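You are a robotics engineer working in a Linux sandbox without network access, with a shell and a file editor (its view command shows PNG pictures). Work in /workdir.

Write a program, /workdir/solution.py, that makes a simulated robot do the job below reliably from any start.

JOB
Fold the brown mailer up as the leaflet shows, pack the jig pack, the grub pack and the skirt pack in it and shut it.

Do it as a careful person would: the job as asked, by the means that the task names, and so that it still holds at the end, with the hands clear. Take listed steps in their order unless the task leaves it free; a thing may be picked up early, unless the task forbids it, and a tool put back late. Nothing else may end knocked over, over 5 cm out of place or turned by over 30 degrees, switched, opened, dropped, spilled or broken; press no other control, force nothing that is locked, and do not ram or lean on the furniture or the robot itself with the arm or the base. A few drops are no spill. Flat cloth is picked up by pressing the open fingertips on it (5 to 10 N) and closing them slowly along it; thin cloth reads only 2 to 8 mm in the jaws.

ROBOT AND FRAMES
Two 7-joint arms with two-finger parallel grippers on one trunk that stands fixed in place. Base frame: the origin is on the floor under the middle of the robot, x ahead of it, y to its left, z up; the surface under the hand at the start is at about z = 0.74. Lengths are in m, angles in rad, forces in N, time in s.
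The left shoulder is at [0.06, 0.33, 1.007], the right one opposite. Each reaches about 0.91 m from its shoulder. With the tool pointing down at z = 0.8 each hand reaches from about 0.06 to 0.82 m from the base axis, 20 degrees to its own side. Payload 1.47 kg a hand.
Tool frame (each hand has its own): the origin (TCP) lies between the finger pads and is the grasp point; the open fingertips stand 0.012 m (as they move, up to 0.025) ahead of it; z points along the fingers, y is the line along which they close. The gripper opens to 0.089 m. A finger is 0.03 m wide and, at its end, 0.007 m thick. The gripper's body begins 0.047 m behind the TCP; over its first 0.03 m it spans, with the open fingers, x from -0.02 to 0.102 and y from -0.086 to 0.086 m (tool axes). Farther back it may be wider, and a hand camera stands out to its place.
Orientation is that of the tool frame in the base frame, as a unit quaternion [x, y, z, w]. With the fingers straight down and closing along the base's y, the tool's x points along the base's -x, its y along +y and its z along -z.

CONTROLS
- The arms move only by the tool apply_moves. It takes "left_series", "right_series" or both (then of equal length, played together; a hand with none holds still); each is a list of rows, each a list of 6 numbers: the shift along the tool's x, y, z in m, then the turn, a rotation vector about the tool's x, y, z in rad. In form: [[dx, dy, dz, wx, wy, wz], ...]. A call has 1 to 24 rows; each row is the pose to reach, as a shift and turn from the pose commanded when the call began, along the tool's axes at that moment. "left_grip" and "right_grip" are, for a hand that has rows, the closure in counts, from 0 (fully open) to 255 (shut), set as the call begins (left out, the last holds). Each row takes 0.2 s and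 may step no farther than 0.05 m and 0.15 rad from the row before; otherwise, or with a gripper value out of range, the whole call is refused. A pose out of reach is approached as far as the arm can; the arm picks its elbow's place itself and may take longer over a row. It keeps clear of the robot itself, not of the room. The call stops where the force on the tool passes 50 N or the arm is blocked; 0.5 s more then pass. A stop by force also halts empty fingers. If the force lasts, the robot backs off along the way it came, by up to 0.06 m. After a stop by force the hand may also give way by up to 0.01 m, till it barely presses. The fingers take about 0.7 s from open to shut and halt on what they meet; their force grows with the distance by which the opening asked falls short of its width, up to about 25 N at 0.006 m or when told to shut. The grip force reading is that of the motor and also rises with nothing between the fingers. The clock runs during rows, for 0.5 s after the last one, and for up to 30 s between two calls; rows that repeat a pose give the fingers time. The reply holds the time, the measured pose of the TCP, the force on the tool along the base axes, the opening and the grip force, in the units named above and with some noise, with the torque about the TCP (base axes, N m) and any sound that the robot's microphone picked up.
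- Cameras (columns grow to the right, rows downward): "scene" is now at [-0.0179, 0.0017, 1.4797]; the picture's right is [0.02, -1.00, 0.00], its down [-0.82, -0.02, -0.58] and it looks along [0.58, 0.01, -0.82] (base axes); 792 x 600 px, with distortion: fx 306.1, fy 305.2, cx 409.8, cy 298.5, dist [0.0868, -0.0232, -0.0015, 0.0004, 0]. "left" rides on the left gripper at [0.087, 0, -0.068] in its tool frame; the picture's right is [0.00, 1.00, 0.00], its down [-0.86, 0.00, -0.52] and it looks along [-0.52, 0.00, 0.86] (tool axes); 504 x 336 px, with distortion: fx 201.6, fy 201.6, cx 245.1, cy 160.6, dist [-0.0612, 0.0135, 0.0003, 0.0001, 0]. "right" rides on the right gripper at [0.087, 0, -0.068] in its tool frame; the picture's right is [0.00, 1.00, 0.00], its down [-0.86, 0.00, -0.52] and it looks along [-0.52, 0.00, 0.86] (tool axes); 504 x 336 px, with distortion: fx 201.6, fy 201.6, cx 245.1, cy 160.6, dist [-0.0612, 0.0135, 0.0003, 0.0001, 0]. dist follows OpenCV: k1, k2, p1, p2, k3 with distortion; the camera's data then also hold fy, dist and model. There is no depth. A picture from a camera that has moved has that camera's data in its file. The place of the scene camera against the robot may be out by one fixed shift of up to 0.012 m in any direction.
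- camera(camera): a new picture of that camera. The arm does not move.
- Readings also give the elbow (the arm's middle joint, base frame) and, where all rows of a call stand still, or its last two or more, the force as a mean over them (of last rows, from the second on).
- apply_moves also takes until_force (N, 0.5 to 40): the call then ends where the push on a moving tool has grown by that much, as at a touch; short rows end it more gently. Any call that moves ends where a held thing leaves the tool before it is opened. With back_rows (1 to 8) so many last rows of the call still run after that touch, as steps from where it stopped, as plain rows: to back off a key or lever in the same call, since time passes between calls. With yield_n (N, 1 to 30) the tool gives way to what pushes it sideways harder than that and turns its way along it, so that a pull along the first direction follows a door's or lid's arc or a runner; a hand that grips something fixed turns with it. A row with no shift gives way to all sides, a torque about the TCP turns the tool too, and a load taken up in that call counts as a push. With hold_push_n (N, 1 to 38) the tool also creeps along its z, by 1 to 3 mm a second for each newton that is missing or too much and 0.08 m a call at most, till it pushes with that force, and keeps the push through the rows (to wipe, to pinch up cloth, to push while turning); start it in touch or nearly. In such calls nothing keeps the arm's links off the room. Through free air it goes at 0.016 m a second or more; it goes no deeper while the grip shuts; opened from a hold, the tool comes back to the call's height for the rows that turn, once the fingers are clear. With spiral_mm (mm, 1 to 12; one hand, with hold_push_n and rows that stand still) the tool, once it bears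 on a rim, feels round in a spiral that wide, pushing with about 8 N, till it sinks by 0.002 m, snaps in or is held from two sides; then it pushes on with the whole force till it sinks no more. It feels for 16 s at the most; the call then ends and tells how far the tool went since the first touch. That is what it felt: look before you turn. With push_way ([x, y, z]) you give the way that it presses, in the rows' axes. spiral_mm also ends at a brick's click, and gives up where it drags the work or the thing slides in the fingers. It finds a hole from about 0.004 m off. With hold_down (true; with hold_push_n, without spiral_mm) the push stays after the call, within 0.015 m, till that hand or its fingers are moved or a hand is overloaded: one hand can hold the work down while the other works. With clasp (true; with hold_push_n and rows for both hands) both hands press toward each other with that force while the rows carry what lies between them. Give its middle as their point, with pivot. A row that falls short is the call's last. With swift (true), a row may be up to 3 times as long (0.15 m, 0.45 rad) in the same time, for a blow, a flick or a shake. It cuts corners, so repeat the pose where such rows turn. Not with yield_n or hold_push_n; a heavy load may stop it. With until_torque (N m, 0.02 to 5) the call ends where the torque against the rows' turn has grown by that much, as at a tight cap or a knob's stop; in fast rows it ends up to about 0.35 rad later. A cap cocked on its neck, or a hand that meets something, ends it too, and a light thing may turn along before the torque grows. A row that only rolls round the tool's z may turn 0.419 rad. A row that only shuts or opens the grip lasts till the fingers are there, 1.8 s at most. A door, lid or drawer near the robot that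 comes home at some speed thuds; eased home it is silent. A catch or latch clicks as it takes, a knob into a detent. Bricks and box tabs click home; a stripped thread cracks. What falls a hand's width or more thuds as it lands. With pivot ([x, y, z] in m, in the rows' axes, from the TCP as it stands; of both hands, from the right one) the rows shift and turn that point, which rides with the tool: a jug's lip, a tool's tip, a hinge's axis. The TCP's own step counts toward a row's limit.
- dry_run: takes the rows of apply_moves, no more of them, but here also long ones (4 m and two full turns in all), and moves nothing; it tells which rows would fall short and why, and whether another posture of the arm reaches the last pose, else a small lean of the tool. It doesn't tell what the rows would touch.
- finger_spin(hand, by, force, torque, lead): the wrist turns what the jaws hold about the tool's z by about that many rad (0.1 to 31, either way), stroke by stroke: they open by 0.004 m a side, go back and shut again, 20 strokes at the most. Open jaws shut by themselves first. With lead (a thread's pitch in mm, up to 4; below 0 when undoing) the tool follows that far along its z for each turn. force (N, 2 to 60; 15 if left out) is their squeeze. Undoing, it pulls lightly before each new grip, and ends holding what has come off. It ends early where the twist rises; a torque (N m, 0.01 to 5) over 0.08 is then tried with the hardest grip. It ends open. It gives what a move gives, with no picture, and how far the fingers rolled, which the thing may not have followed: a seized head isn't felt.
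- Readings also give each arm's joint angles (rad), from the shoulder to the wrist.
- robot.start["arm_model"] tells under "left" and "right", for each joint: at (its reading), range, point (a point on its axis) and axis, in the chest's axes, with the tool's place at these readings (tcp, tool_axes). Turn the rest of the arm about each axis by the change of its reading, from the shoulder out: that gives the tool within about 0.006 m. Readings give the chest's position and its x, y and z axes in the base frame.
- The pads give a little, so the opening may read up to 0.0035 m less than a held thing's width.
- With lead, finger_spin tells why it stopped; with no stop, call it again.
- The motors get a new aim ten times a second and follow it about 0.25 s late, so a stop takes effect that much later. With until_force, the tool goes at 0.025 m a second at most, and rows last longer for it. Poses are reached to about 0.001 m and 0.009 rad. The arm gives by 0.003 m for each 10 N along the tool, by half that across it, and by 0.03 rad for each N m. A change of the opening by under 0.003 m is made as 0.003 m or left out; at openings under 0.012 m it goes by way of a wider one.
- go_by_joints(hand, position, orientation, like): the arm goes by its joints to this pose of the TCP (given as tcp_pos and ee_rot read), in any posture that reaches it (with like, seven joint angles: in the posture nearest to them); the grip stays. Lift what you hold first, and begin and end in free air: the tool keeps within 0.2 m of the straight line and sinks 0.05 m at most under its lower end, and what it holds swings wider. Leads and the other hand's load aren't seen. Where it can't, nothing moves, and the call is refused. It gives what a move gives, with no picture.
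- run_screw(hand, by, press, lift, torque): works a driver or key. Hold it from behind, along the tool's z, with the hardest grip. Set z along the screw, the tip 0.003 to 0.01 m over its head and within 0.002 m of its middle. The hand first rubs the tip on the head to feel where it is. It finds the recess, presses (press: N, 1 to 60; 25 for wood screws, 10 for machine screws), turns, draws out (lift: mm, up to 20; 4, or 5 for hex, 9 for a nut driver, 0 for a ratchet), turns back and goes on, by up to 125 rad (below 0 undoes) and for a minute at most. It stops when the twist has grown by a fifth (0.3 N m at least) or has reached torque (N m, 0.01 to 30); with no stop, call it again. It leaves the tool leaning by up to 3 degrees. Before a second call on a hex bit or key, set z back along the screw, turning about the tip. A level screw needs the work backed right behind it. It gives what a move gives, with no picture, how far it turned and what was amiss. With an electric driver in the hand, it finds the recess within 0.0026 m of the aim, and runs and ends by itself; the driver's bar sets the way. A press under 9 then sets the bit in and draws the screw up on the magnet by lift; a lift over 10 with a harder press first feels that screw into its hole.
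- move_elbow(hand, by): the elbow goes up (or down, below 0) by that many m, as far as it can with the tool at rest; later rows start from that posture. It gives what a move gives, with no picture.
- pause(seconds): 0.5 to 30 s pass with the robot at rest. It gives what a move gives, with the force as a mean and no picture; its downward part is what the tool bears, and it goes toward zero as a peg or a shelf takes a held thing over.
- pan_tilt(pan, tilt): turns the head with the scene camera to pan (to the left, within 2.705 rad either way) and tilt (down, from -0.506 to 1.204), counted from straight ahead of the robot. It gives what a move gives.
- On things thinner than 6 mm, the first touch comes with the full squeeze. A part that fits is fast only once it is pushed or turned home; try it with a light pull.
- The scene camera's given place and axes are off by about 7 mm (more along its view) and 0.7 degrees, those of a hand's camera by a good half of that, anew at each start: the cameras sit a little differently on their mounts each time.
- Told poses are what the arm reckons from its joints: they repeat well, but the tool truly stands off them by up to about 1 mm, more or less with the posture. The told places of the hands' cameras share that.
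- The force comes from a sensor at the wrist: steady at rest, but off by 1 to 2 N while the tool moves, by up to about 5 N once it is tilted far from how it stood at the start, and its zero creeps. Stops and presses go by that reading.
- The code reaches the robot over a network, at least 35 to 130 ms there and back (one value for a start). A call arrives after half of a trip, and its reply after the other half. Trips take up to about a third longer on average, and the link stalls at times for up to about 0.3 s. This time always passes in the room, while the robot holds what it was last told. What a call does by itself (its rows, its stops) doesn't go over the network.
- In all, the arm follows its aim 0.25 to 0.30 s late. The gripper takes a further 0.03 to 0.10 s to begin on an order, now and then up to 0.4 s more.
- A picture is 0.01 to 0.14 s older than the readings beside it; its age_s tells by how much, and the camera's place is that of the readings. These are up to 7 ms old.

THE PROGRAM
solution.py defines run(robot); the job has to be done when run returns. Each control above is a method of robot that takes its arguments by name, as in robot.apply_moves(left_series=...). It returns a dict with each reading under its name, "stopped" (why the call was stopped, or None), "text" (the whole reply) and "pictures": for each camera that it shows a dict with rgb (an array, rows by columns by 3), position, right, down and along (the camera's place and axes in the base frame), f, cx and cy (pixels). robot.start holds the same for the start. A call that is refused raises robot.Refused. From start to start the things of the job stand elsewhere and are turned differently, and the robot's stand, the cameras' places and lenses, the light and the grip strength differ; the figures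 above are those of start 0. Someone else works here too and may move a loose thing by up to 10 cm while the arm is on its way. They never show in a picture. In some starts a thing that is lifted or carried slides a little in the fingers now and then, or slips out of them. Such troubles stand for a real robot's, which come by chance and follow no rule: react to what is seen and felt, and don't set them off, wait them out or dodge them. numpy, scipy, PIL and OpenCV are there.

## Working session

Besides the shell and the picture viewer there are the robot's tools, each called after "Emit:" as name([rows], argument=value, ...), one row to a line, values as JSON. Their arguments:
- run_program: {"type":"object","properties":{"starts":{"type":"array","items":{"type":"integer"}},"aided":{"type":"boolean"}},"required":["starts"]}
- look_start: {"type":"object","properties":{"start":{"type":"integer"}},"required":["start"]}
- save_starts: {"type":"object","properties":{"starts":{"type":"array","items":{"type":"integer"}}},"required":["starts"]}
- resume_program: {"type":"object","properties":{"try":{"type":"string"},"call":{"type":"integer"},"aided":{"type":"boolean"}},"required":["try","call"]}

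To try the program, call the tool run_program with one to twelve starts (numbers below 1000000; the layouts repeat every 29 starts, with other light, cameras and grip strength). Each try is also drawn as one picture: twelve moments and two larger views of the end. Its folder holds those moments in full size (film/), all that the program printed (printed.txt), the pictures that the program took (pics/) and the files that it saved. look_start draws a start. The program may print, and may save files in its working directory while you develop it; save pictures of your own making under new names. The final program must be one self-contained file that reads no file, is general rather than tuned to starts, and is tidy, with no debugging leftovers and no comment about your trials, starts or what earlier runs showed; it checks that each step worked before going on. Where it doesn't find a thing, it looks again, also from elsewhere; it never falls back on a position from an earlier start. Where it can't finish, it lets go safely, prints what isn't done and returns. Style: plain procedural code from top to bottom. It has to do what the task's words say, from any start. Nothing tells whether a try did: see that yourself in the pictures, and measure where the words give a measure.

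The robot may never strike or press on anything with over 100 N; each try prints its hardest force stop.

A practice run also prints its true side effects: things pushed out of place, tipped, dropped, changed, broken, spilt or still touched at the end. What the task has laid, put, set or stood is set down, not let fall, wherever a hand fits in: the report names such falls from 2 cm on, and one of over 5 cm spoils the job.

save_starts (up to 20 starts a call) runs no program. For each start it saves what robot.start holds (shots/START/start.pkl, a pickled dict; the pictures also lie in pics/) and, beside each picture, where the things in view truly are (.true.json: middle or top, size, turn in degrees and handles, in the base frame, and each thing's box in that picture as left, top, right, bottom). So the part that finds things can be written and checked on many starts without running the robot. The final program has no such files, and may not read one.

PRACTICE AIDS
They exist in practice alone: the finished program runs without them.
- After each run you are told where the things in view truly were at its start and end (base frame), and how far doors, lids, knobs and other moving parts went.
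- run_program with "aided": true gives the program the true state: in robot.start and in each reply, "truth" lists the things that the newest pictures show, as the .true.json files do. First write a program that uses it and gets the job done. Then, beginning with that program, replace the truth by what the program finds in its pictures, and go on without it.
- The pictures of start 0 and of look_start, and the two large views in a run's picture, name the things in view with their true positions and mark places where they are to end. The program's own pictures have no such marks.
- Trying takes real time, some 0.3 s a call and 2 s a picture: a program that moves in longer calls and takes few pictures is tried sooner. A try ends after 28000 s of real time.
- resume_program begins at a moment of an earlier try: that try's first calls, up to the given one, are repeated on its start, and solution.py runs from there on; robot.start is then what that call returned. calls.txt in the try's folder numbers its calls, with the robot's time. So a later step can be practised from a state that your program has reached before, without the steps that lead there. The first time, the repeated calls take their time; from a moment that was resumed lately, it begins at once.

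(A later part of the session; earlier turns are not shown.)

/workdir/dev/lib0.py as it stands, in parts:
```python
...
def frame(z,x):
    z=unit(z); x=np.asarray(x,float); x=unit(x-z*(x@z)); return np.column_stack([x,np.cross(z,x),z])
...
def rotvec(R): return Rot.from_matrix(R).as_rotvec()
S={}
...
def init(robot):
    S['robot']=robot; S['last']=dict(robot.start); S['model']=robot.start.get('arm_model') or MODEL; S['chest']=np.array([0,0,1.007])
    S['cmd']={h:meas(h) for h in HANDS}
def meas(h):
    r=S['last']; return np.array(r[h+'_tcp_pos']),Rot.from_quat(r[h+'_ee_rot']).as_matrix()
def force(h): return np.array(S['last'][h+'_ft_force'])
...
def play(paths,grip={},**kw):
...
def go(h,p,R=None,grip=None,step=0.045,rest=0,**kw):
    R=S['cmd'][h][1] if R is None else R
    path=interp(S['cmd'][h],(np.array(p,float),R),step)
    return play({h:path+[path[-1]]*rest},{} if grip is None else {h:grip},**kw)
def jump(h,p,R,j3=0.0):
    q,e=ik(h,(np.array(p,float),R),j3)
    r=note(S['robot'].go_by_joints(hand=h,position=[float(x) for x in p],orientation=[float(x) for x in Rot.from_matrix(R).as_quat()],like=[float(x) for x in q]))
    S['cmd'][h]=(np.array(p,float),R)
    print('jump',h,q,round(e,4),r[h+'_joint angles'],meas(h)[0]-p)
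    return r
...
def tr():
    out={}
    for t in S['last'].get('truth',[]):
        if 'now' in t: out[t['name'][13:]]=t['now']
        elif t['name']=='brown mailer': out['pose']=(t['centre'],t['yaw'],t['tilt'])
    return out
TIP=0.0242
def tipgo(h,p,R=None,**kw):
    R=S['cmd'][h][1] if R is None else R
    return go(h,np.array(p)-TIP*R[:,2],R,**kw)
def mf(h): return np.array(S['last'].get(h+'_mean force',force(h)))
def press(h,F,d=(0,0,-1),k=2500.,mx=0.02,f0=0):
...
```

Emit:
run_program(starts=[1], aided=true)

```text
start 1: the program ran to its end; ended at 163 s after 93 calls; force stops 0; side effects: lure box is still touched; picture: runs/011_start1/film.png
truly, at the start (base frame, m): brown mailer middle [0.476, 0.17, 0.741], turned -90.0 degrees; jig pack middle [0.393, -0.323, 0.76], turned -45.0 degrees; brown mailer inside top [0.48, 0.17, 0.743], turned -90.0 degrees; grub pack middle [0.446, -0.263, 0.76], turned -42.0 degrees; skirt pack middle [0.499, -0.204, 0.76], turned -38.0 degrees; order board middle [0.446, -0.263, 0.746], turned -42.0 degrees; brown mailer front wall middle [0.373, 0.17, 0.741], turned to 0.0 degrees (shut 90.0, open 0.0); brown mailer right front ear middle [0.374, 0.035, 0.741], turned to -0.0 degrees (shut 90.0, open 0.0); brown mailer left front ear middle [0.374, 0.305, 0.741], turned to -0.0 degrees (shut 90.0, open 0.0); brown mailer back wall middle [0.579, 0.17, 0.741], turned to -0.0 degrees (shut 90.0, open 0.0); brown mailer right outer wall middle [0.476, 0.025, 0.741], turned to 0.0 degrees (shut 90.0, open 0.0); brown mailer left outer wall middle [0.476, 0.315, 0.741], turned to 0.0 degrees (shut 90.0, open 0.0); brown mailer right inner wall middle [0.476, -0.054, 0.741], turned to 0.0 degrees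 (shut 90.0, open 0.0); brown mailer right wall top middle [0.476, -0.015, 0.741], turned to 0.0 degrees (shut 90.0, open 0.0); brown mailer left wall top middle [0.476, 0.355, 0.741], turned to 0.0 degrees (shut 90.0, open 0.0); brown mailer right back ear middle [0.578, 0.035, 0.741], turned to 0.0 degrees (shut 90.0, open 0.0)
truly, at the end (base frame, m): brown mailer middle [0.48, 0.175, 0.741], turned -90.0 degrees; jig pack middle [0.393, -0.323, 0.76], turned -45.0 degrees; brown mailer inside top [0.484, 0.175, 0.743], turned -90.0 degrees; grub pack middle [0.446, -0.263, 0.76], turned -42.0 degrees; skirt pack middle [0.499, -0.204, 0.76], turned -38.0 degrees; brown mailer back wall middle [0.583, 0.175, 0.741], turned to 0.0 degrees (shut 90.0, open 0.0); brown mailer front wall middle [0.377, 0.175, 0.742], turned to -0.0 degrees (shut 90.0, open 0.0); brown mailer left back ear middle [0.581, 0.31, 0.741], turned to 0.0 degrees (shut 90.0, open 0.0); brown mailer left outer wall middle [0.48, 0.32, 0.742], turned to 0.0 degrees (shut 90.0, open 0.0); brown mailer left front ear middle [0.378, 0.31, 0.741], turned to 0.0 degrees (shut 90.0, open 0.0); brown mailer left wall top middle [0.479, 0.36, 0.742], turned to -0.0 degrees (shut 90.0, open 0.0); brown mailer lid middle [0.684, 0.175, 0.742], turned to -0.0 degrees (shut 90.0, open 0.0); brown mailer right back ear middle [0.581, 0.04, 0.742], turned to 0.0 degrees (shut 90.0, open 0.0); brown mailer right outer wall middle [0.48, 0.03, 0.742], turned to 0.0 degrees (shut 90.0, open 0.0); brown mailer left lid wing middle [0.685, 0.299, 0.741], turned to 0.0 degrees (shut 90.0, open 0.0); brown mailer right front ear middle [0.378, 0.039, 0.742], turned to -0.0 degrees (shut 90.0, open 0.0)
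truly, parts that move: brown mailer front wall turns from 90 (shut) to 0 (open) degrees: 0 at the start, 0 to 0 on the way, -0 at the end; brown mailer right front ear turns from 90 (shut) to 0 (open) degrees: -0 at the start, -0 to -0 on the way, -0 at the end; brown mailer left front ear turns from 90 (shut) to 0 (open) degrees: -0 at the start, -0 to -0 on the way, 0 at the end; brown mailer back wall turns from 90 (shut) to 0 (open) degrees: -0 at the start, -0 to -0 on the way, 0 at the end; brown mailer right outer wall turns from 90 (shut) to 0 (open) degrees: 0 at the start, 0 to 0 on the way, 0 at the end; brown mailer left outer wall turns from 90 (shut) to 0 (open) degrees: 0 at the start, 0 to 0 on the way, 0 at the end; brown mailer right inner wall turns from 90 (shut) to 0 (open) degrees: 0 at the start, 0 to 0 on the way, 0 at the end; brown mailer right wall top turns from 90 (shut) to 0 (open) degrees: 0 at the start, 0 to 0 on the way, -0 at the end
jump left [ 0.3332 -0.6517  0.      2.7489  0.0001  1.0444  1.9039] 0.0 [0.328, -0.654, 0.003, 2.751, 0.003, 1.045, 1.899] [-0.0004  0.0001  0.0002]
jump right [ 0.6673  0.3301  0.      1.8905  0.7425  0.6833 -1.4357] 0.0 [0.674, 0.33, -0.005, 1.89, 0.744, 0.682, -1.433] [0.0001 0.0003 0.0004]
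   STOP stopped in row 10 (right hand): the force on the tool changed by as much as was asked; the commanded
hold 0.019096 [-6.2 -6.9 24. ]
4 [-0.1367  0.04    0.0003] [-2.84  0.14  5.18] [-4.48 -5.27 23.14] ([0.479, 0.174, 0.741], -90.0, 0)
   1 [-0.02 -0.3   1.63] -0.0
   2 [-0.03  0.13  0.01] -0.0
   3 [ 0.1   0.13 -0.2 ] -0.0
   5 [ 0.14 -0.13  0.09] -0.0
   8 [ 0.15  0.47 -0.03] -0.0
7 [-0.1367  0.04    0.0003] [-3.96 -0.41  6.31] [-3.48 -4.19 22.65] ([0.479, 0.174, 0.741], -90.0, 0)
   1 [-2.34  0.87  3.41] -0.0
   2 [-0.38  0.18 -0.03] -0.0
   3 [-0.26  0.19 -0.06] -0.0
   5 [ 0.    0.25 -0.04] -0.0
   8 [ 0.08  0.31 -0.11] -0.0
10 [-0.1367  0.04    0.0003] [-2.7   0.8   5.18] [-2.93 -3.48 22.5 ] ([0.479, 0.174, 0.741], -90.0, 0)
   1 [-0.31  1.04  2.49] -0.0
   2 [-0.02 -0.01  0.03] -0.0
   3 [-0.13  0.09  0.05] -0.0
   5 [-0.12  0.6   0.09] -0.0
   8 [-0.12  0.08  0.19] -0.0
15 [-0.07  0.23 -0.01] -0.0
20 [-0.08  0.22  0.16] -0.0
30 [-0.31  0.28 -0.27] -0.0
40 [ 0.01  0.47 -0.17] -0.0
50 [-0.05  0.68  0.08] -0.0
60 [-0.11  0.68  0.06] -0.0
75 [-0.04  0.41  0.24] -0.0
   free -0.0 -0.0 [0.  0.4 0.1]
90 [0.05 0.14 0.12] -0.0
   free -0.0 -0.0 [0.  0.4 0.4]
105 [-0.21  0.32  0.32] -0.0
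   free -0.0 -0.0 [-0.3  0.3  0.7]
120 [ 0.12  0.32 -0.02] -0.0
   free -0.0 -0.0 [0.1 0.1 0.1]
```

```bash
cd /workdir; cat >> dev/lib0.py <<'EOF'
def tip(h,t=TIP):
    p,R=meas(h); return p+t*R[:,2]
LOG=open('log.txt','w')
def print(*a):
    LOG.write(' '.join(str(x) for x in a)+'\n'); LOG.flush()
EOF
cat > dev/exp.py <<'EOF'
def run(robot):
    init(robot)
    C=np.array([0.476,0.17,0.74])
    Rh=frame([0.0,0.4,-0.9],[0,1,0])
    jump('left',[0.46,0.42,0.92],frame([0,0,-1],[0,1,0]))
    jump('right',[0.48,0.1,0.92],Rh)
    tipgo('right',C+[0.0,0,0.03],Rh,grip=255)
    r=tipgo('right',C+[0.0,0,0.0],Rh,step=0.003,until_force=4)
    print('hold',press('right',16,k=1500),force('right'),tr()['pose'])
    robot.camera(camera='left')
    for name,Rl,g,off,t in (('xface',frame([0,0,-1],[0,1,0]),255,0.016,TIP),('back',frame([0,0,-1],[1,0,0]),255,0.006,TIP),('pad',frame([0,0.08,-1],[1,0,0]),0,0,0.012)):
        def tg(p,**kw):
            o=np.array([0,off,0])-t*Rl[:,2] if g else -t*Rl[:,2]+Rl[:,1]*0.0445*(-1 if Rl[1,1]>0 else 1)+[0,0,0.0005]
            go('left',p+o,Rl,**kw); return meas('left')[0]-o
        C=np.r_[tr()['pose'][0][:2],0.74]
        tg(C+[0,0.275,0.1],grip=g)
        tg(C+[0,0.275,0.02])
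        tg(C+[0,0.275,0.0003],step=0.005)
        p0=C+[0,0.2635,0.0003]
        for k in range(12):
            p0=p0+[0,-0.0007,0]; m=tg(p0,rest=2)
            print(name,p0-C,m-C,mf('left'))
            if mf('left')[1]>4: break
        for dz in (1,2,3,4,6,8,12):
            m=tg(p0+[0,-dz*dz*1e-6/0.14,dz*1e-3],rest=2); T=tr(); print('  ',dz,m-C,mf('left'),[T.get('left '+k) for k in('outer wall','wall top','inner wall')],T['pose'])
        robot.camera(camera='left')
        tg(C+[0,0.29,0.012],rest=2); T=tr(); print('  free',[T.get('left '+k) for k in('outer wall','wall top','inner wall')])
        tg(C+[0,0.29,0.1])
EOF
cat dev/lib0.py dev/exp.py > solution.py
```

```text
(no output)
```

Emit:
run_program(starts=[1], aided=true)

```text
start 1: the program ran to its end; ended at 103 s after 78 calls; force stops 0; side effects: lure box is still touched; picture: runs/012_start1/film.png
truly, at the start (base frame, m): brown mailer middle [0.476, 0.17, 0.741], turned -90.0 degrees; jig pack middle [0.393, -0.323, 0.76], turned -45.0 degrees; brown mailer inside top [0.48, 0.17, 0.743], turned -90.0 degrees; grub pack middle [0.446, -0.263, 0.76], turned -42.0 degrees; skirt pack middle [0.499, -0.204, 0.76], turned -38.0 degrees; order board middle [0.446, -0.263, 0.746], turned -42.0 degrees; brown mailer front wall middle [0.373, 0.17, 0.741], turned to 0.0 degrees (shut 90.0, open 0.0); brown mailer right front ear middle [0.374, 0.035, 0.741], turned to -0.0 degrees (shut 90.0, open 0.0); brown mailer left front ear middle [0.374, 0.305, 0.741], turned to -0.0 degrees (shut 90.0, open 0.0); brown mailer back wall middle [0.579, 0.17, 0.741], turned to -0.0 degrees (shut 90.0, open 0.0); brown mailer right outer wall middle [0.476, 0.025, 0.741], turned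 to 0.0 degrees (shut 90.0, open 0.0); brown mailer left outer wall middle [0.476, 0.315, 0.741], turned to 0.0 degrees (shut 90.0, open 0.0); brown mailer right inner wall middle [0.476, -0.054, 0.741], turned to 0.0 degrees (shut 90.0, open 0.0); brown mailer right wall top middle [0.476, -0.015, 0.741], turned to 0.0 degrees (shut 90.0, open 0.0); brown mailer left wall top middle [0.476, 0.355, 0.741], turned to 0.0 degrees (shut 90.0, open 0.0); brown mailer right back ear middle [0.578, 0.035, 0.741], turned to 0.0 degrees (shut 90.0, open 0.0)
truly, at the end (base frame, m): brown mailer middle [0.478, 0.172, 0.741], turned -90.0 degrees; jig pack middle [0.393, -0.323, 0.76], turned -45.0 degrees; brown mailer inside top [0.482, 0.172, 0.743], turned -90.0 degrees; grub pack middle [0.446, -0.263, 0.76], turned -42.0 degrees; skirt pack middle [0.499, -0.204, 0.76], turned -38.0 degrees; brown mailer front wall middle [0.375, 0.172, 0.741], turned to 0.0 degrees (shut 90.0, open 0.0); brown mailer back wall middle [0.581, 0.172, 0.741], turned to 0.0 degrees (shut 90.0, open 0.0); brown mailer left inner wall middle [0.478, 0.396, 0.743], turned to 0.8 degrees (shut 90.0, open 0.0); brown mailer left wall top middle [0.478, 0.357, 0.742], turned to 0.7 degrees (shut 90.0, open 0.0); brown mailer right outer wall middle [0.478, 0.027, 0.741], turned to 0.0 degrees (shut 90.0, open 0.0); brown mailer left outer wall middle [0.478, 0.317, 0.742], turned to 0.2 degrees (shut 90.0, open 0.0); brown mailer right back ear middle [0.579, 0.037, 0.741], turned to 0.0 degrees (shut 90.0, open 0.0); brown mailer right front ear middle [0.376, 0.037, 0.742], turned to 0.0 degrees (shut 90.0, open 0.0); brown mailer right wall top middle [0.478, -0.013, 0.742], turned to -0.0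 degrees (shut 90.0, open 0.0); brown mailer left back ear middle [0.58, 0.307, 0.741], turned to 0.0 degrees (shut 90.0, open 0.0); brown mailer left front ear middle [0.377, 0.308, 0.742], turned to 0.0 degrees (shut 90.0, open 0.0)
truly, parts that move: brown mailer front wall turns from 90 (shut) to 0 (open) degrees: 0 at the start, 0 to 0 on the way, 0 at the end; brown mailer right front ear turns from 90 (shut) to 0 (open) degrees: -0 at the start, -0 to -0 on the way, 0 at the end; brown mailer left front ear turns from 90 (shut) to 0 (open) degrees: -0 at the start, -0 to -0 on the way, 0 at the end; brown mailer back wall turns from 90 (shut) to 0 (open) degrees: -0 at the start, -0 to -0 on the way, 0 at the end; brown mailer right outer wall turns from 90 (shut) to 0 (open) degrees: 0 at the start, 0 to 0 on the way, 0 at the end; brown mailer left outer wall turns from 90 (shut) to 0 (open) degrees: 0 at the start, 0 to 2.8 on the way, 0.2 at the end; brown mailer right inner wall turns from 90 (shut) to 0 (open) degrees: 0 at the start, 0 to 0 on the way, 0 at the end; brown mailer right wall top turns from 90 (shut) to 0 (open) degrees: 0 at the start, 0 to 0 on the way, -0 at the end
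```

```bash
cd /workdir; cat $(ls -d runs/* | tail -1)/log.txt
```

```text
jump left [-0.2214 -0.1406  0.      2.3369  0.0001  0.9453  1.3494] 0.0 [-0.171, -0.143, -0.051, 2.34, -0.009, 0.942, 1.358] [-0.0004  0.     -0.0005]
jump right [ 0.7149  0.3096  0.      1.8821  0.4806  0.7257 -1.1829] 0.0 [0.719, 0.309, -0.003, 1.883, 0.485, 0.726, -1.183] [-0.0001 -0.0001  0.0001]
   STOP stopped in row 10 (right hand): the force on the tool changed by as much as was asked; the commanded
hold 0.010653333333333334 [-4.1 -4.2 15.2] ([0.477, 0.171, 0.741], -90.0, 0)
xface [0.     0.2628 0.0003] [0.     0.2632 0.0009] [ 0.18  0.23 -0.28]
xface [0.     0.2621 0.0003] [-0.0005  0.2619  0.0001] [ 0.    0.48 -0.59]
xface [0.     0.2614 0.0003] [-0.0004  0.2619  0.0001] [-0.03  0.56 -0.68]
xface [0.     0.2607 0.0003] [0.0004 0.2607 0.0003] [-0.04  0.54 -0.16]
xface [0.     0.26   0.0003] [0.     0.2599 0.0007] [ 0.14  0.49 -0.14]
xface [0.     0.2593 0.0003] [0.     0.2599 0.0007] [ 0.17  0.49 -0.1 ]
xface [0.     0.2586 0.0003] [-0.0004  0.2587  0.0007] [ 0.16  0.36 -0.14]
xface [0.     0.2579 0.0003] [-0.0004  0.2588  0.0007] [ 0.18  0.4  -0.07]
xface [0.     0.2572 0.0003] [-0.0005  0.2581  0.0002] [0.31 1.43 0.49]
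xface [0.     0.2565 0.0003] [-0.0005  0.2581  0.0003] [-0.61  3.13  0.25]
xface [0.     0.2558 0.0003] [-0.0005  0.258   0.0003] [-0.47  4.65  0.03]
   1 [-0.0004  0.2581  0.0011] [-0.57  4.72 -0.14] [0.3, -0.0, -0.0] ([0.477, 0.172, 0.741], -90.0, 0)
   2 [-0.0004  0.2579  0.002 ] [-0.27  4.81 -0.17] [0.7, -0.0, 0.0] ([0.477, 0.172, 0.741], -90.0, 0)
   3 [-0.0004  0.2581  0.003 ] [-0.26  4.74 -0.44] [1.0, 0.0, 0.0] ([0.477, 0.172, 0.741], -90.0, 0)
   4 [-0.0003  0.2578  0.0039] [-0.35  4.57 -0.66] [1.2, 0.2, 0.0] ([0.477, 0.172, 0.741], -90.0, 0)
   6 [-0.0002  0.2577  0.0059] [-0.19  4.68 -0.07] [1.6, 0.6, 0.4] ([0.477, 0.172, 0.741], -90.0, 0)
   8 [-0.0002  0.2578  0.008 ] [ 0.12  4.94 -0.12] [1.9, 1.1, 0.9] ([0.477, 0.172, 0.741], -90.0, 0)
   12 [-0.0003  0.2572  0.0124] [-0.42  5.7   0.07] [2.5, 2.2, 2.0] ([0.477, 0.172, 0.741], -90.0, 0)
  free [0.0, 1.0, 1.1]
back [0.     0.2628 0.0003] [-0.0005  0.2634  0.0006] [ 0.03 -0.15 -0.39]
back [0.     0.2621 0.0003] [-0.0004  0.2625  0.0008] [-0.08  0.06 -0.11]
back [0.     0.2614 0.0003] [-0.0004  0.2618  0.0002] [-0.12  0.17 -0.31]
back [0.     0.2607 0.0003] [-0.0005  0.2611  0.0004] [-0.14  0.02 -0.26]
back [0.     0.26   0.0003] [0.0002 0.2597 0.0007] [-0.17  0.27 -0.17]
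back [0.     0.2593 0.0003] [0.0002 0.2598 0.0007] [-0.17  0.35 -0.13]
back [0.     0.2586 0.0003] [0.0001 0.2588 0.0008] [-0.14  0.26  0.05]
back [0.     0.2579 0.0003] [0.0001 0.2589 0.0008] [-0.17  0.18  0.05]
back [0.     0.2572 0.0003] [0.0002 0.2585 0.0007] [ 0.34  2.6  -0.28]
back [0.     0.2565 0.0003] [0.0002 0.2585 0.0007] [ 0.34  2.79 -0.29]
back [0.     0.2558 0.0003] [0.0002 0.2583 0.0005] [0.22 4.32 0.07]
   1 [-0.0002  0.258   0.0019] [ 0.72  4.33 -0.03] [0.6, 0.8, 0.8] ([0.478, 0.172, 0.741], -90.0, 0)
   2 [-0.0002  0.258   0.0023] [ 0.81  4.31 -0.06] [0.8, 0.8, 0.8] ([0.478, 0.172, 0.741], -90.0, 0)
   3 [0.0002 0.2579 0.004 ] [ 0.81  4.53 -0.23] [1.4, 0.8, 0.9] ([0.478, 0.172, 0.741], -90.0, 0)
   4 [0.0002 0.2578 0.0045] [ 0.69  4.6  -0.27] [1.6, 0.8, 0.9] ([0.478, 0.172, 0.741], -90.0, 0)
   6 [0.     0.2578 0.0069] [0.54 4.45 0.  ] [2.1, 1.4, 1.2] ([0.478, 0.172, 0.741], -90.0, 0)
   8 [0.     0.2578 0.0087] [ 0.92  4.59 -0.08] [2.3, 1.7, 1.5] ([0.478, 0.172, 0.741], -90.0, 0)
   12 [0.     0.2572 0.0128] [0.44 4.98 0.13] [2.8, 2.9, 2.6] ([0.478, 0.172, 0.741], -90.0, 0)
  free [0.0, 0.9, 1.0]
pad [0.     0.2628 0.0003] [0.001  0.2628 0.0028] [-2.73  0.02  7.2 ]
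pad [0.     0.2621 0.0003] [0.0009 0.2626 0.0028] [-1.36  0.42  6.14]
pad [0.     0.2614 0.0003] [0.0009 0.2614 0.0023] [-2.41  1.03  5.64]
pad [0.     0.2607 0.0003] [0.0009 0.2614 0.0023] [-2.41  0.99  5.64]
pad [0.     0.26   0.0003] [0.0011 0.2608 0.0018] [-2.31  1.14  5.84]
pad [0.     0.2593 0.0003] [0.0012 0.2607 0.0019] [-1.61  2.11  4.7 ]
pad [0.     0.2586 0.0003] [0.0012 0.2607 0.0019] [-1.36  3.58  4.41]
pad [0.     0.2579 0.0003] [0.0012 0.2607 0.0019] [-1.34  3.57  4.42]
pad [0.     0.2572 0.0003] [0.0013 0.2606 0.002 ] [-1.11  5.07  4.21]
   1 [0.0013 0.2604 0.0026] [-0.75  4.86  3.58] [-0.0, 1.1, 1.0] ([0.478, 0.172, 0.741], -90.0, 0)
   2 [0.0012 0.2601 0.0038] [0.62 4.67 2.81] [-0.0, 1.6, 1.4] ([0.478, 0.172, 0.741], -90.0, 0)
   3 [0.0013 0.2599 0.0042] [-0.57  5.02  2.82] [-0.0, 1.8, 1.6] ([0.478, 0.172, 0.741], -90.0, 0)
   4 [0.0012 0.2594 0.0052] [1.12 2.61 1.68] [-0.0, 2.5, 2.2] ([0.478, 0.172, 0.741], -90.0, 0)
   6 [0.0011 0.2585 0.0065] [0.5  3.05 1.2 ] [-0.0, 3.1, 2.8] ([0.478, 0.172, 0.741], -90.0, 0)
   8 [0.0011 0.2584 0.0084] [0.53 3.03 0.94] [-0.0, 3.8, 3.5] ([0.478, 0.172, 0.741], -90.0, 0)
   12 [0.001  0.2577 0.0115] [0.46 3.08 0.34] [1.3, 4.0, 3.7] ([0.478, 0.172, 0.741], -90.0, 0)
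  free [0.2, 0.7, 0.8]
```

```bash
cd /workdir; cat > dev/exp.py <<'EOF'
def run(robot):
    init(robot)
    C=np.array([0.476,0.17,0.74])
    Rh=frame([0.0,0.5,-0.85],[0,1,0])
    Rl=frame([0,-0.0,-1],[0,1,0])
    jump('left',[0.32,0.24,0.92],Rl)
    jump('right',[0.5,0.1,0.92],Rh)
    v=0.04
    tipgo('right',C+[0.04,v-0.02,0.03],Rh,grip=255)
    r=tipgo('right',C+[0.04,v-0.02,0.0],Rh,step=0.003,until_force=4)
    print('hold',press('right',16,k=1500),force('right'),tr()['pose'])
    C=np.r_[tr()['pose'][0][:2],0.74]
    L=0.0735
    def E(th):
        th=np.radians(th); return np.array([-L*np.cos(th)-0.0015*np.sin(th),0,L*np.sin(th)-0.0015*np.cos(th)])
    tipgo('left',C+[-0.14-0.015,v,0.02],Rl,grip=255,rest=3)
    tipgo('left',C+[-0.14-0.015,v,0.0003],Rl,step=0.005)
    p0=C+[-0.148,v,0.0003]
    for k in range(14):
        p0=p0+[0.0007,0,0]; tipgo('left',p0,rest=2); print(p0-C,tip('left')-C,mf('left'),tr().get('pose'))
        if mf('left')[0]<-4: break
    for th in (1,2,3,5,8,15,20,30,40,50):
        tipgo('left',p0+E(th)-E(0),step=0.003,rest=2); print('  ',th,tip('left')-C,mf('left'),tr().get('front wall'))
    H=C+[-0.0665,v,0.0015]
    def back():
        tipgo('left',H+[-0.085,0,0.045],step=0.01,rest=3); a=tr().get('front wall'); S['last']=robot.pause(seconds=6); print('   free',a,tr().get('front wall'),mf('left'))
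    for th in (60,75,90,105,120,135):
        t=np.radians(th)
        if th<=90: p=H+E(th)+[-0.007,0,-0.008]
        else: p=H+0.06*np.array([-np.cos(t),0,np.sin(t)])+[-0.0075,0,0]
        tipgo('left',p,step=0.008,rest=3); print(th,mf('left'),tr().get('front wall'))
        if th>=75: back()
    robot.camera(camera='left');robot.camera(camera='scene')
EOF
cat dev/lib0.py dev/exp.py > solution.py
```

```text
(no output)
```

Emit:
run_program(starts=[1], aided=true)

```text
start 1: the program ran to its end; ended at 114 s after 45 calls; force stops 0; side effects: lure box is still touched; picture: runs/013_start1/film.png
truly, at the start (base frame, m): brown mailer middle [0.476, 0.17, 0.741], turned -90.0 degrees; jig pack middle [0.393, -0.323, 0.76], turned -45.0 degrees; brown mailer inside top [0.48, 0.17, 0.743], turned -90.0 degrees; grub pack middle [0.446, -0.263, 0.76], turned -42.0 degrees; skirt pack middle [0.499, -0.204, 0.76], turned -38.0 degrees; order board middle [0.446, -0.263, 0.746], turned -42.0 degrees; brown mailer front wall middle [0.373, 0.17, 0.741], turned to 0.0 degrees (shut 90.0, open 0.0); brown mailer right front ear middle [0.374, 0.035, 0.741], turned to -0.0 degrees (shut 90.0, open 0.0); brown mailer left front ear middle [0.374, 0.305, 0.741], turned to -0.0 degrees (shut 90.0, open 0.0); brown mailer back wall middle [0.579, 0.17, 0.741], turned to -0.0 degrees (shut 90.0, open 0.0); brown mailer right outer wall middle [0.476, 0.025, 0.741], turned to 0.0 degrees (shut 90.0, open 0.0); brown mailer left outer wall middle [0.476, 0.315, 0.741], turned to 0.0 degrees (shut 90.0, open 0.0); brown mailer right inner wall middle [0.476, -0.054, 0.741], turned to 0.0 degrees (shut 90.0, open 0.0); brown mailer right wall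 top middle [0.476, -0.015, 0.741], turned to 0.0 degrees (shut 90.0, open 0.0); brown mailer left wall top middle [0.476, 0.355, 0.741], turned to 0.0 degrees (shut 90.0, open 0.0); brown mailer right back ear middle [0.578, 0.035, 0.741], turned to 0.0 degrees (shut 90.0, open 0.0)
truly, at the end (base frame, m): brown mailer middle [0.479, 0.173, 0.741], turned -90.0 degrees; jig pack middle [0.393, -0.323, 0.76], turned -45.0 degrees; brown mailer inside top [0.483, 0.173, 0.743], turned -90.0 degrees; grub pack middle [0.446, -0.263, 0.76], turned -42.0 degrees; skirt pack middle [0.499, -0.204, 0.76], turned -38.0 degrees; brown mailer back wall middle [0.582, 0.173, 0.741], turned to 0.0 degrees (shut 90.0, open 0.0); brown mailer front wall middle [0.376, 0.173, 0.742], turned to 0.5 degrees (shut 90.0, open 0.0); brown mailer left front ear middle [0.377, 0.308, 0.742], turned to -0.0 degrees (shut 90.0, open 0.0); brown mailer left back ear middle [0.581, 0.308, 0.741], turned to 0.0 degrees (shut 90.0, open 0.0); brown mailer left outer wall middle [0.479, 0.318, 0.742], turned to 0.0 degrees (shut 90.0, open 0.0); brown mailer right back ear middle [0.581, 0.038, 0.742], turned to 0.0 degrees (shut 90.0, open 0.0); brown mailer right outer wall middle [0.479, 0.028, 0.742], turned to 0.0 degrees (shut 90.0, open 0.0); brown mailer lid middle [0.683, 0.173, 0.741], turned to -0.0 degrees (shut 90.0, open 0.0); brown mailer right front ear middle [0.377, 0.038, 0.742], turned to -0.0 degrees (shut 90.0, open 0.0); brown mailer right wall top middle [0.479, -0.012, 0.742], turned to -0.0 degrees (shut 90.0, open 0.0); brown mailer left lid wing middle [0.684, 0.297, 0.741], turned to 0.0 degrees (shut 90.0, open 0.0)
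truly, parts that move: brown mailer front wall turns from 90 (shut) to 0 (open) degrees: 0 at the start, 0 to 2.9 on the way, 0.5 at the end; brown mailer right front ear turns from 90 (shut) to 0 (open) degrees: -0 at the start, -0 to -0 on the way, -0 at the end; brown mailer left front ear turns from 90 (shut) to 0 (open) degrees: -0 at the start, -0 to -0 on the way, -0 at the end; brown mailer back wall turns from 90 (shut) to 0 (open) degrees: -0 at the start, -0 to -0 on the way, 0 at the end; brown mailer right outer wall turns from 90 (shut) to 0 (open) degrees: 0 at the start, 0 to 0 on the way, 0 at the end; brown mailer left outer wall turns from 90 (shut) to 0 (open) degrees: 0 at the start, 0 to 0 on the way, 0 at the end; brown mailer right inner wall turns from 90 (shut) to 0 (open) degrees: 0 at the start, 0 to 0 on the way, 0 at the end; brown mailer right wall top turns from 90 (shut) to 0 (open) degrees: 0 at the start, 0 to 0 on the way, -0 at the end
```

```bash
cd /workdir; cat $(ls -d runs/* | tail -1)/log.txt
```

```text
jump left [ 0.3332 -0.6517  0.      2.7489  0.0001  1.0444  1.9039] 0.0 [0.342, -0.654, -0.01, 2.751, -0.005, 1.044, 1.904] [-0.0002 -0.0003 -0.0001]
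jump right [ 0.6732  0.3359  0.      1.872   0.6657  0.6972 -1.3662] 0.0 [0.639, 0.337, 0.04, 1.873, 0.653, 0.691, -1.36] [-0.0001  0.0004 -0.0002]
   STOP stopped in row 9 (right hand): the force on the tool changed by as much as was asked; the commanded 
hold 0.011773333333333334 [-3.7 -4.  14.5] ([0.477, 0.172, 0.741], -90.0, 0)
[-0.1473  0.04    0.0003] [-0.1481  0.0393  0.0003] [ 0.22  0.37 -0.31] ([0.477, 0.172, 0.741], -90.0, 0)
[-0.1466  0.04    0.0003] [-0.1473  0.0388  0.0006] [-0.19  0.02 -0.38] ([0.477, 0.172, 0.741], -90.0, 0)
[-0.1459  0.04    0.0003] [-0.1466  0.0399  0.0007] [ 0.05 -0.06 -0.37] ([0.478, 0.172, 0.741], -90.0, 0)
[-0.1452  0.04    0.0003] [-0.1458  0.0398  0.0001] [-0.5   0.19  0.68] ([0.478, 0.172, 0.741], -90.0, 0)
[-0.1445  0.04    0.0003] [-0.1456  0.0398  0.0001] [-1.87  0.41  0.39] ([0.478, 0.172, 0.741], -90.0, 0)
[-0.1438  0.04    0.0003] [-0.145   0.0397  0.0001] [-2.63  0.78  0.15] ([0.478, 0.172, 0.741], -90.0, 0)
[-0.1431  0.04    0.0003] [-0.1445  0.0398  0.0001] [-3.47  0.63  0.61] ([0.479, 0.172, 0.741], -90.0, 0)
[-0.1424  0.04    0.0003] [-0.1442  0.0398  0.    ] [-4.41  0.68  1.11] ([0.479, 0.172, 0.741], -90.0, 0)
   1 [-0.1442  0.0397  0.0006] [-3.26  0.67 -0.36] 0.6
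   2 [-0.144   0.0401  0.002 ] [-3.57  0.19 -0.63] 1.6
   3 [-0.1439  0.0399  0.0036] [-2.38  0.46 -0.89] 2.9
   5 [-0.142   0.0395  0.0069] [-0.97  0.5  -0.64] 0.5
   8 [-0.1427  0.0397  0.0104] [-0.46  0.34 -0.01] 0.5
   15 [-0.141   0.0392  0.0192] [ 0.02  0.04 -0.36] 0.5
   20 [-0.1392  0.0396  0.0258] [-0.06  0.02  0.07] 0.5
   30 [-0.1335  0.04    0.0373] [0.33 0.06 0.18] 0.5
   40 [-0.1263  0.0396  0.0479] [ 0.07  0.19 -0.15] 0.5
   50 [-0.1183  0.0395  0.0576] [-0.02  0.33 -0.08] 0.5
60 [0.22 0.3  0.1 ] 0.5
75 [ 0.09  0.41 -0.2 ] 0.5
   free 0.5 0.5 [0.11 0.01 0.  ]
90 [-0.3   0.33  0.22] 0.5
   free 0.5 0.5 [ 0.14  0.48 -0.05]
105 [-0.26  0.01  0.33] 0.5
   free 0.5 0.5 [0.   0.56 0.23]
120 [0.01 0.31 0.16] 0.5
   free 0.5 0.5 [-0.36 -0.03  0.  ]
135 [0.01 0.28 0.31] 0.5
   free 0.5 0.5 [0.06 0.39 0.09]
```

```bash
cd /workdir; python3 - <<'EOF'
s=open('dev/exp.py').read()
s=s.replace("""    for th in (1,2,3,5,8,15,20,30,40,50):
        tipgo('left',p0+E(th)-E(0),step=0.003,rest=2); print('  ',th,tip('left')-C,mf('left'),tr().get('front wall'))
""","""    play({'left':[(p0+E(th)-E(0)-TIP*Rl[:,2],Rl) for th in (0,0,1,2,4,6,9,12,15,20)]},hold_push_n=7,push_way=[float(x) for x in Rl.T@[1,0,0]])
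    print('  ',tip('left')-C,mf('left'),mf('right'),tr().get('front wall'),tr().get('pose'))
    C=np.r_[tr()['pose'][0][:2],0.74]
    for th in (25,30,40,50):
        tipgo('left',C+[-0.0665-0.006,v,0]+E(th)+[0,0,-0.002],step=0.003,rest=4); print('  ',th,tip('left')-C,mf('left'),tr().get('front wall'))
""")
open('dev/exp.py','w').write(s)
EOF
cat dev/lib0.py dev/exp.py > solution.py
```

```text
(no output)
```

Emit:
run_program(starts=[1], aided=true)

```text
start 1: the program ran to its end; ended at 115 s after 43 calls; force stops 0; side effects: lure box is still touched; picture: runs/014_start1/film.png
truly, at the start (base frame, m): brown mailer middle [0.476, 0.17, 0.741], turned -90.0 degrees; jig pack middle [0.393, -0.323, 0.76], turned -45.0 degrees; brown mailer inside top [0.48, 0.17, 0.743], turned -90.0 degrees; grub pack middle [0.446, -0.263, 0.76], turned -42.0 degrees; skirt pack middle [0.499, -0.204, 0.76], turned -38.0 degrees; order board middle [0.446, -0.263, 0.746], turned -42.0 degrees; brown mailer front wall middle [0.373, 0.17, 0.741], turned to 0.0 degrees (shut 90.0, open 0.0); brown mailer right front ear middle [0.374, 0.035, 0.741], turned to -0.0 degrees (shut 90.0, open 0.0); brown mailer left front ear middle [0.374, 0.305, 0.741], turned to -0.0 degrees (shut 90.0, open 0.0); brown mailer back wall middle [0.579, 0.17, 0.741], turned to -0.0 degrees (shut 90.0, open 0.0); brown mailer right outer wall middle [0.476, 0.025, 0.741], turned to 0.0 degrees (shut 90.0, open 0.0); brown mailer left outer wall middle [0.476, 0.315, 0.741], turned to 0.0 degrees (shut 90.0, open 0.0); brown mailer right inner wall middle [0.476, -0.054, 0.741], turned to 0.0 degrees (shut 90.0, open 0.0); brown mailer right wall top middle [0.476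, -0.015, 0.741], turned to 0.0 degrees (shut 90.0, open 0.0); brown mailer left wall top middle [0.476, 0.355, 0.741], turned to 0.0 degrees (shut 90.0, open 0.0); brown mailer right back ear middle [0.578, 0.035, 0.741], turned to 0.0 degrees (shut 90.0, open 0.0)
truly, at the end (base frame, m): brown mailer middle [0.478, 0.172, 0.741], turned -90.0 degrees; jig pack middle [0.393, -0.323, 0.76], turned -45.0 degrees; brown mailer inside top [0.482, 0.172, 0.743], turned -90.0 degrees; grub pack middle [0.446, -0.263, 0.76], turned -42.0 degrees; skirt pack middle [0.499, -0.204, 0.76], turned -38.0 degrees; brown mailer back wall middle [0.581, 0.172, 0.741], turned to 0.0 degrees (shut 90.0, open 0.0); brown mailer front wall middle [0.375, 0.172, 0.741], turned to -0.0 degrees (shut 90.0, open 0.0); brown mailer left front ear middle [0.376, 0.307, 0.741], turned to 0.0 degrees (shut 90.0, open 0.0); brown mailer left back ear middle [0.579, 0.307, 0.741], turned to 0.0 degrees (shut 90.0, open 0.0); brown mailer left outer wall middle [0.478, 0.317, 0.741], turned to 0.0 degrees (shut 90.0, open 0.0); brown mailer right back ear middle [0.58, 0.037, 0.741], turned to 0.0 degrees (shut 90.0, open 0.0); brown mailer right outer wall middle [0.478, 0.027, 0.741], turned to 0.0 degrees (shut 90.0, open 0.0); brown mailer lid middle [0.682, 0.172, 0.741], turned to -0.0 degrees (shut 90.0, open 0.0); brown mailer right front ear middle [0.376, 0.037, 0.742], turned to 0.0 degrees (shut 90.0, open 0.0); brown mailer right wall top middle [0.478, -0.013, 0.742], turned to -0.0 degrees (shut 90.0, open 0.0); brown mailer left lid wing middle [0.683, 0.297, 0.741], turned to 0.0 degrees (shut 90.0, open 0.0)
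truly, parts that move: brown mailer front wall turns from 90 (shut) to 0 (open) degrees: 0 at the start, 0 to 0 on the way, -0 at the end; brown mailer right front ear turns from 90 (shut) to 0 (open) degrees: -0 at the start, -0 to -0 on the way, 0 at the end; brown mailer left front ear turns from 90 (shut) to 0 (open) degrees: -0 at the start, -0 to -0 on the way, 0 at the end; brown mailer back wall turns from 90 (shut) to 0 (open) degrees: -0 at the start, -0 to -0 on the way, 0 at the end; brown mailer right outer wall turns from 90 (shut) to 0 (open) degrees: 0 at the start, 0 to 0 on the way, 0 at the end; brown mailer left outer wall turns from 90 (shut) to 0 (open) degrees: 0 at the start, 0 to 0 on the way, 0 at the end; brown mailer right inner wall turns from 90 (shut) to 0 (open) degrees: 0 at the start, 0 to 0 on the way, 0 at the end; brown mailer right wall top turns from 90 (shut) to 0 (open) degrees: 0 at the start, 0 to 0 on the way, -0 at the end
```

```bash
cd /workdir; tail -n +11 $(ls -d runs/* | tail -1)/log.txt
```

```text
[-0.1431  0.04    0.0003] [-0.1442  0.0395  0.0021] [-3.34  0.88  5.08] ([0.477, 0.172, 0.741], -90.0, 0)
[-0.1424  0.04    0.0003] [-0.1441  0.0395  0.0021] [-3.69  0.82  5.69] ([0.477, 0.172, 0.741], -90.0, 0)
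[-0.1417  0.04    0.0003] [-0.1427  0.0398  0.0025] [-2.81 -0.43  3.94] ([0.477, 0.172, 0.741], -90.0, 0)
[-0.141   0.04    0.0003] [-0.1426  0.0398  0.0023] [-3.44  1.14  5.62] ([0.477, 0.172, 0.741], -90.0, 0)
[-0.1403  0.04    0.0003] [-0.142   0.0394  0.0025] [-4.36  0.88  6.53] ([0.477, 0.172, 0.741], -90.0, 0)
   [-0.1182  0.0398  0.0265] [0.  0.5 0. ] [-3.1 -3.  14. ] -0.0 ([0.477, 0.172, 0.741], -90.0, 0)
   25 [-0.1391  0.0401  0.0275] [ 0.02  0.25 -0.56] -0.0
   30 [-0.1369  0.0396  0.0331] [-0.37  0.52  0.18] -0.0
   40 [-0.1298  0.0408  0.0438] [-0.08  0.21 -0.22] -0.0
   50 [-0.1212  0.0398  0.053 ] [ 0.1   0.38 -0.09] -0.0
60 [0.28 0.32 0.04] -0.0
75 [0.1  0.23 0.12] -0.0
   free -0.0 -0.0 [-0.14  0.24 -0.16]
90 [0.04 0.25 0.02] -0.0
   free -0.0 -0.0 [-0.28  0.46  0.12]
105 [-0.34  0.07 -0.06] -0.0
   free -0.0 -0.0 [ 0.    0.26 -0.22]
120 [0.03 0.43 0.05] -0.0
   free -0.0 -0.0 [ 0.4   0.5  -0.08]
135 [-0.15  0.51 -0.05] -0.0
   free -0.0 -0.0 [0.08 0.31 0.47]
```

```bash
cd /workdir; head -n 11 $(ls -d runs/* | tail -1)/log.txt; tail -n 3 $(ls -d runs/* | tail -1)/calls.txt
```

```text
jump left [ 0.3332 -0.6517  0.      2.7489  0.0001  1.0444  1.9039] 0.0 [0.328, -0.654, 0.003, 2.751, 0.003, 1.045, 1.899] [-0.0004  0.0001  0.0002]
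jump right [ 0.6732  0.3359  0.      1.872   0.6657  0.6972 -1.3662] 0.0 [0.635, 0.337, 0.044, 1.873, 0.651, 0.689, -1.36] [-0.0001  0.0003 -0.0005]
   STOP stopped in row 10 (right hand): the force on the tool changed by as much as was asked; the commanded
hold 0.011720000000000001 [-4.1 -4.  14.5] ([0.477, 0.171, 0.741], -90.0, 0)
[-0.1473  0.04    0.0003] [-0.1475  0.0406  0.0009] [ 0.31  0.27 -0.25] ([0.477, 0.172, 0.741], -90.0, 0)
[-0.1466  0.04    0.0003] [-0.1469  0.0401  0.0011] [ 0.24  0.25 -0.18] ([0.477, 0.172, 0.741], -90.0, 0)
[-0.1459  0.04    0.0003] [-0.1462  0.0401  0.0012] [ 0.18  0.2  -0.18] ([0.477, 0.172, 0.741], -90.0, 0)
[-0.1452  0.04    0.0003] [-0.1453  0.0397  0.0011] [-0.37  0.47  0.82] ([0.477, 0.172, 0.741], -90.0, 0)
[-0.1445  0.04    0.0003] [-0.1449  0.0396  0.0009] [-1.39  0.82  2.32] ([0.477, 0.172, 0.741], -90.0, 0)
[-0.1438  0.04    0.0003] [-0.1449  0.0396  0.0011] [-1.78  0.92  2.91] ([0.477, 0.172, 0.741], -90.0, 0)
[-0.1431  0.04    0.0003] [-0.1442  0.0395  0.0021] [-3.34  0.88  5.08] ([0.477, 0.172, 0.741], -90.0, 0)
41 114.6 s pause
42 114.7 s camera
43 114.8 s camera
```

```bash
cd /workdir; cat runs/014_start1/calls.txt | awk '{printf "%s %s;",$2,substr($4,1,2)}'; cat >> dev/lib0.py <<'EOF'
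import time
def qs(h): return np.array(S['last'][h+'_joint angles'])
def defl(h):
    p,R=meas(h); return np.r_[p-S['cmd'][h][0],rotvec(R@S['cmd'][h][1].T)]
def rec(h):
    print('REC',h,list(map(float,qs(h))),list(map(float,np.round(defl(h),5))),list(map(float,mf(h))),S['last'][h+'_ft_torque'])
def press3(h,F):
    for i in range(8):
        e=np.array([0,0,F])-mf(h); rec(h)
        if abs(e[2])<0.12*F and np.hypot(*e[:2])<1.0: break
        go(h,S['cmd'][h][0]-np.clip(e*[1/2500,1/2500,1/1500],-0.005,0.005),step=0.003,rest=2)
EOF
cat > dev/exp.py <<'EOF'
def run(robot):
    init(robot); t0=time.time()
    C=np.array([0.476,0.17,0.74])
    Rh=frame([0.0,0.5,-0.85],[0,1,0])
    Rl=frame([0,-0.0,-1],[0,1,0])
    jump('left',[0.32,0.24,0.92],Rl)
    jump('right',[0.5,0.1,0.92],Rh)
    v=0.04
    tipgo('right',C+[0.04,v-0.02,0.02],Rh,grip=255)
    r=tipgo('right',C+[0.04,v-0.02,0.0],Rh,step=0.003,until_force=4)
    press3('right',20); print('hold',force('right'),tr()['pose'])
    C=np.r_[tr()['pose'][0][:2],0.74]
    L=0.0735
    def E(th):
        th=np.radians(th); return np.array([-L*np.cos(th)-0.0015*np.sin(th),0,L*np.sin(th)-0.0015*np.cos(th)])
    tipgo('left',C+[-0.14-0.012,v,0.02],Rl,grip=255,rest=3)
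    tipgo('left',C+[-0.14-0.012,v,-0.001],Rl,step=0.005,rest=2); rec('left')
    p0=C+[-0.147,v,-0.001]
    for k in range(14):
        p0=p0+[0.001,0,0]; tipgo('left',p0,rest=2); print(p0-C,tip('left')-C,mf('left'),tr().get('pose'))
        if mf('left')[0]<-5: break
    rec('left')
    play({'left':[(p0+E(th)-E(0)-TIP*Rl[:,2],Rl) for th in (0,1,2,4,6,9,12,15,20)]},hold_push_n=7,push_way=[float(x) for x in Rl.T@[1,0,0]])
    print('  ',tip('left')-C,mf('left'),mf('right'),tr().get('front wall'),tr().get('pose'))
    if tr().get('front wall')<5: return
    C=np.r_[tr()['pose'][0][:2],0.74]
    for th in (25,30,40,50):
        tipgo('left',C+[-0.0665-0.006,v,0]+E(th)+[0,0,-0.002],step=0.003,rest=4); print('  ',th,tip('left')-C,mf('left'),tr().get('front wall'))
    H=C+[-0.0665,v,0.0015]
    def back():
        tipgo('left',H+[-0.085,0,0.035],step=0.015,rest=1); a=tr().get('front wall'); S['last']=robot.pause(seconds=3); print('   free',a,tr().get('front wall'),mf('left'))
    for th in (60,75,90,105,120,135):
        t=np.radians(th)
        if th<=90: p=H+E(th)+[-0.007,0,-0.008]
        else: p=H+0.06*np.array([-np.cos(t),0,np.sin(t)])+[-0.0075,0,0]
        tipgo('left',p,step=0.012,rest=3); print(th,mf('left'),tr().get('front wall'))
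        if th>=90: back()
    robot.camera(camera='left');robot.camera(camera='scene')
    print('real',time.time()-t0,S['last']['time_s'])
EOF
cat dev/lib0.py dev/exp.py > solution.py
```

```text
5.8 go;8.4 go;9.9 ap;12.5 ap;14.1 ap;15.8 ap;17.2 ap;19.3 ap;20.7 ap;22.0 ap;23.2 ap;24.5 ap;25.7 ap;27.0 ap;28.2 ap;29.5 ap;30.7 ap;31.9 ap;33.2 ap;34.4 ap;37.1 ap;40.1 ap;42.2 ap;44.6 ap;47.0 ap;48.7 ap;50.5 ap;53.2 ap;59.8 pa;63.0 ap;65.9 ap;72.5 pa;76.2 ap;79.4 ap;86.0 pa;90.1 ap;93.5 ap;100.1 pa;104.4 ap;108.0 ap;114.6 pa;114.7 ca;114.8 ca;
```

Emit:
run_program(starts=[1], aided=true)

```text
start 1: the program ran to its end; ended at 33 s after 18 calls; force stops 0; side effects: lure box is still touched; picture: runs/015_start1/film.png
truly, at the start (base frame, m): brown mailer middle [0.476, 0.17, 0.741], turned -90.0 degrees; jig pack middle [0.393, -0.323, 0.76], turned -45.0 degrees; brown mailer inside top [0.48, 0.17, 0.743], turned -90.0 degrees; grub pack middle [0.446, -0.263, 0.76], turned -42.0 degrees; skirt pack middle [0.499, -0.204, 0.76], turned -38.0 degrees; order board middle [0.446, -0.263, 0.746], turned -42.0 degrees; brown mailer front wall middle [0.373, 0.17, 0.741], turned to 0.0 degrees (shut 90.0, open 0.0); brown mailer right front ear middle [0.374, 0.035, 0.741], turned to -0.0 degrees (shut 90.0, open 0.0); brown mailer left front ear middle [0.374, 0.305, 0.741], turned to -0.0 degrees (shut 90.0, open 0.0); brown mailer back wall middle [0.579, 0.17, 0.741], turned to -0.0 degrees (shut 90.0, open 0.0); brown mailer right outer wall middle [0.476, 0.025, 0.741], turned to 0.0 degrees (shut 90.0, open 0.0); brown mailer left outer wall middle [0.476, 0.315, 0.741], turned to 0.0 degrees (shut 90.0, open 0.0); brown mailer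 right inner wall middle [0.476, -0.054, 0.741], turned to 0.0 degrees (shut 90.0, open 0.0); brown mailer right wall top middle [0.476, -0.015, 0.741], turned to 0.0 degrees (shut 90.0, open 0.0); brown mailer left wall top middle [0.476, 0.355, 0.741], turned to 0.0 degrees (shut 90.0, open 0.0); brown mailer right back ear middle [0.578, 0.035, 0.741], turned to 0.0 degrees (shut 90.0, open 0.0)
truly, at the end (base frame, m): brown mailer middle [0.478, 0.172, 0.741], turned -90.0 degrees; jig pack middle [0.393, -0.323, 0.76], turned -45.0 degrees; brown mailer inside top [0.482, 0.172, 0.743], turned -90.0 degrees; grub pack middle [0.446, -0.263, 0.76], turned -42.0 degrees; skirt pack middle [0.499, -0.204, 0.76], turned -38.0 degrees; brown mailer back wall middle [0.581, 0.171, 0.741], turned to 0.0 degrees (shut 90.0, open 0.0); brown mailer front wall middle [0.375, 0.172, 0.741], turned to -0.0 degrees (shut 90.0, open 0.0); brown mailer left front ear middle [0.377, 0.307, 0.742], turned to 0.0 degrees (shut 90.0, open 0.0); brown mailer left back ear middle [0.58, 0.306, 0.742], turned to 0.0 degrees (shut 90.0, open 0.0); brown mailer left outer wall middle [0.479, 0.317, 0.742], turned to 0.0 degrees (shut 90.0, open 0.0); brown mailer right back ear middle [0.578, 0.036, 0.742], turned to 0.0 degrees (shut 90.0, open 0.0); brown mailer right outer wall middle [0.477, 0.027, 0.742], turned to 0.0 degrees (shut 90.0, open 0.0); brown mailer lid middle [0.682, 0.17, 0.741], turned to -0.0 degrees (shut 90.0, open 0.0); brown mailer right front ear middle [0.375, 0.037, 0.742], turned to 0.0 degrees (shut 90.0, open 0.0); brown mailer left wall top middle [0.479, 0.357, 0.742], turned to -0.0 degrees (shut 90.0, open 0.0); brown mailer right wall top middle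 [0.476, -0.013, 0.742], turned to -0.0 degrees (shut 90.0, open 0.0)
truly, parts that move: brown mailer front wall turns from 90 (shut) to 0 (open) degrees: 0 at the start, 0 to 0 on the way, -0 at the end; brown mailer right front ear turns from 90 (shut) to 0 (open) degrees: -0 at the start, -0 to -0 on the way, 0 at the end; brown mailer left front ear turns from 90 (shut) to 0 (open) degrees: -0 at the start, -0 to -0 on the way, 0 at the end; brown mailer back wall turns from 90 (shut) to 0 (open) degrees: -0 at the start, -0 to -0 on the way, 0 at the end; brown mailer right outer wall turns from 90 (shut) to 0 (open) degrees: 0 at the start, 0 to 0 on the way, 0 at the end; brown mailer left outer wall turns from 90 (shut) to 0 (open) degrees: 0 at the start, 0 to 0 on the way, 0 at the end; brown mailer right inner wall turns from 90 (shut) to 0 (open) degrees: 0 at the start, 0 to 0 on the way, 0 at the end; brown mailer right wall top turns from 90 (shut) to 0 (open) degrees: 0 at the start, 0 to 0 on the way, -0 at the end
```

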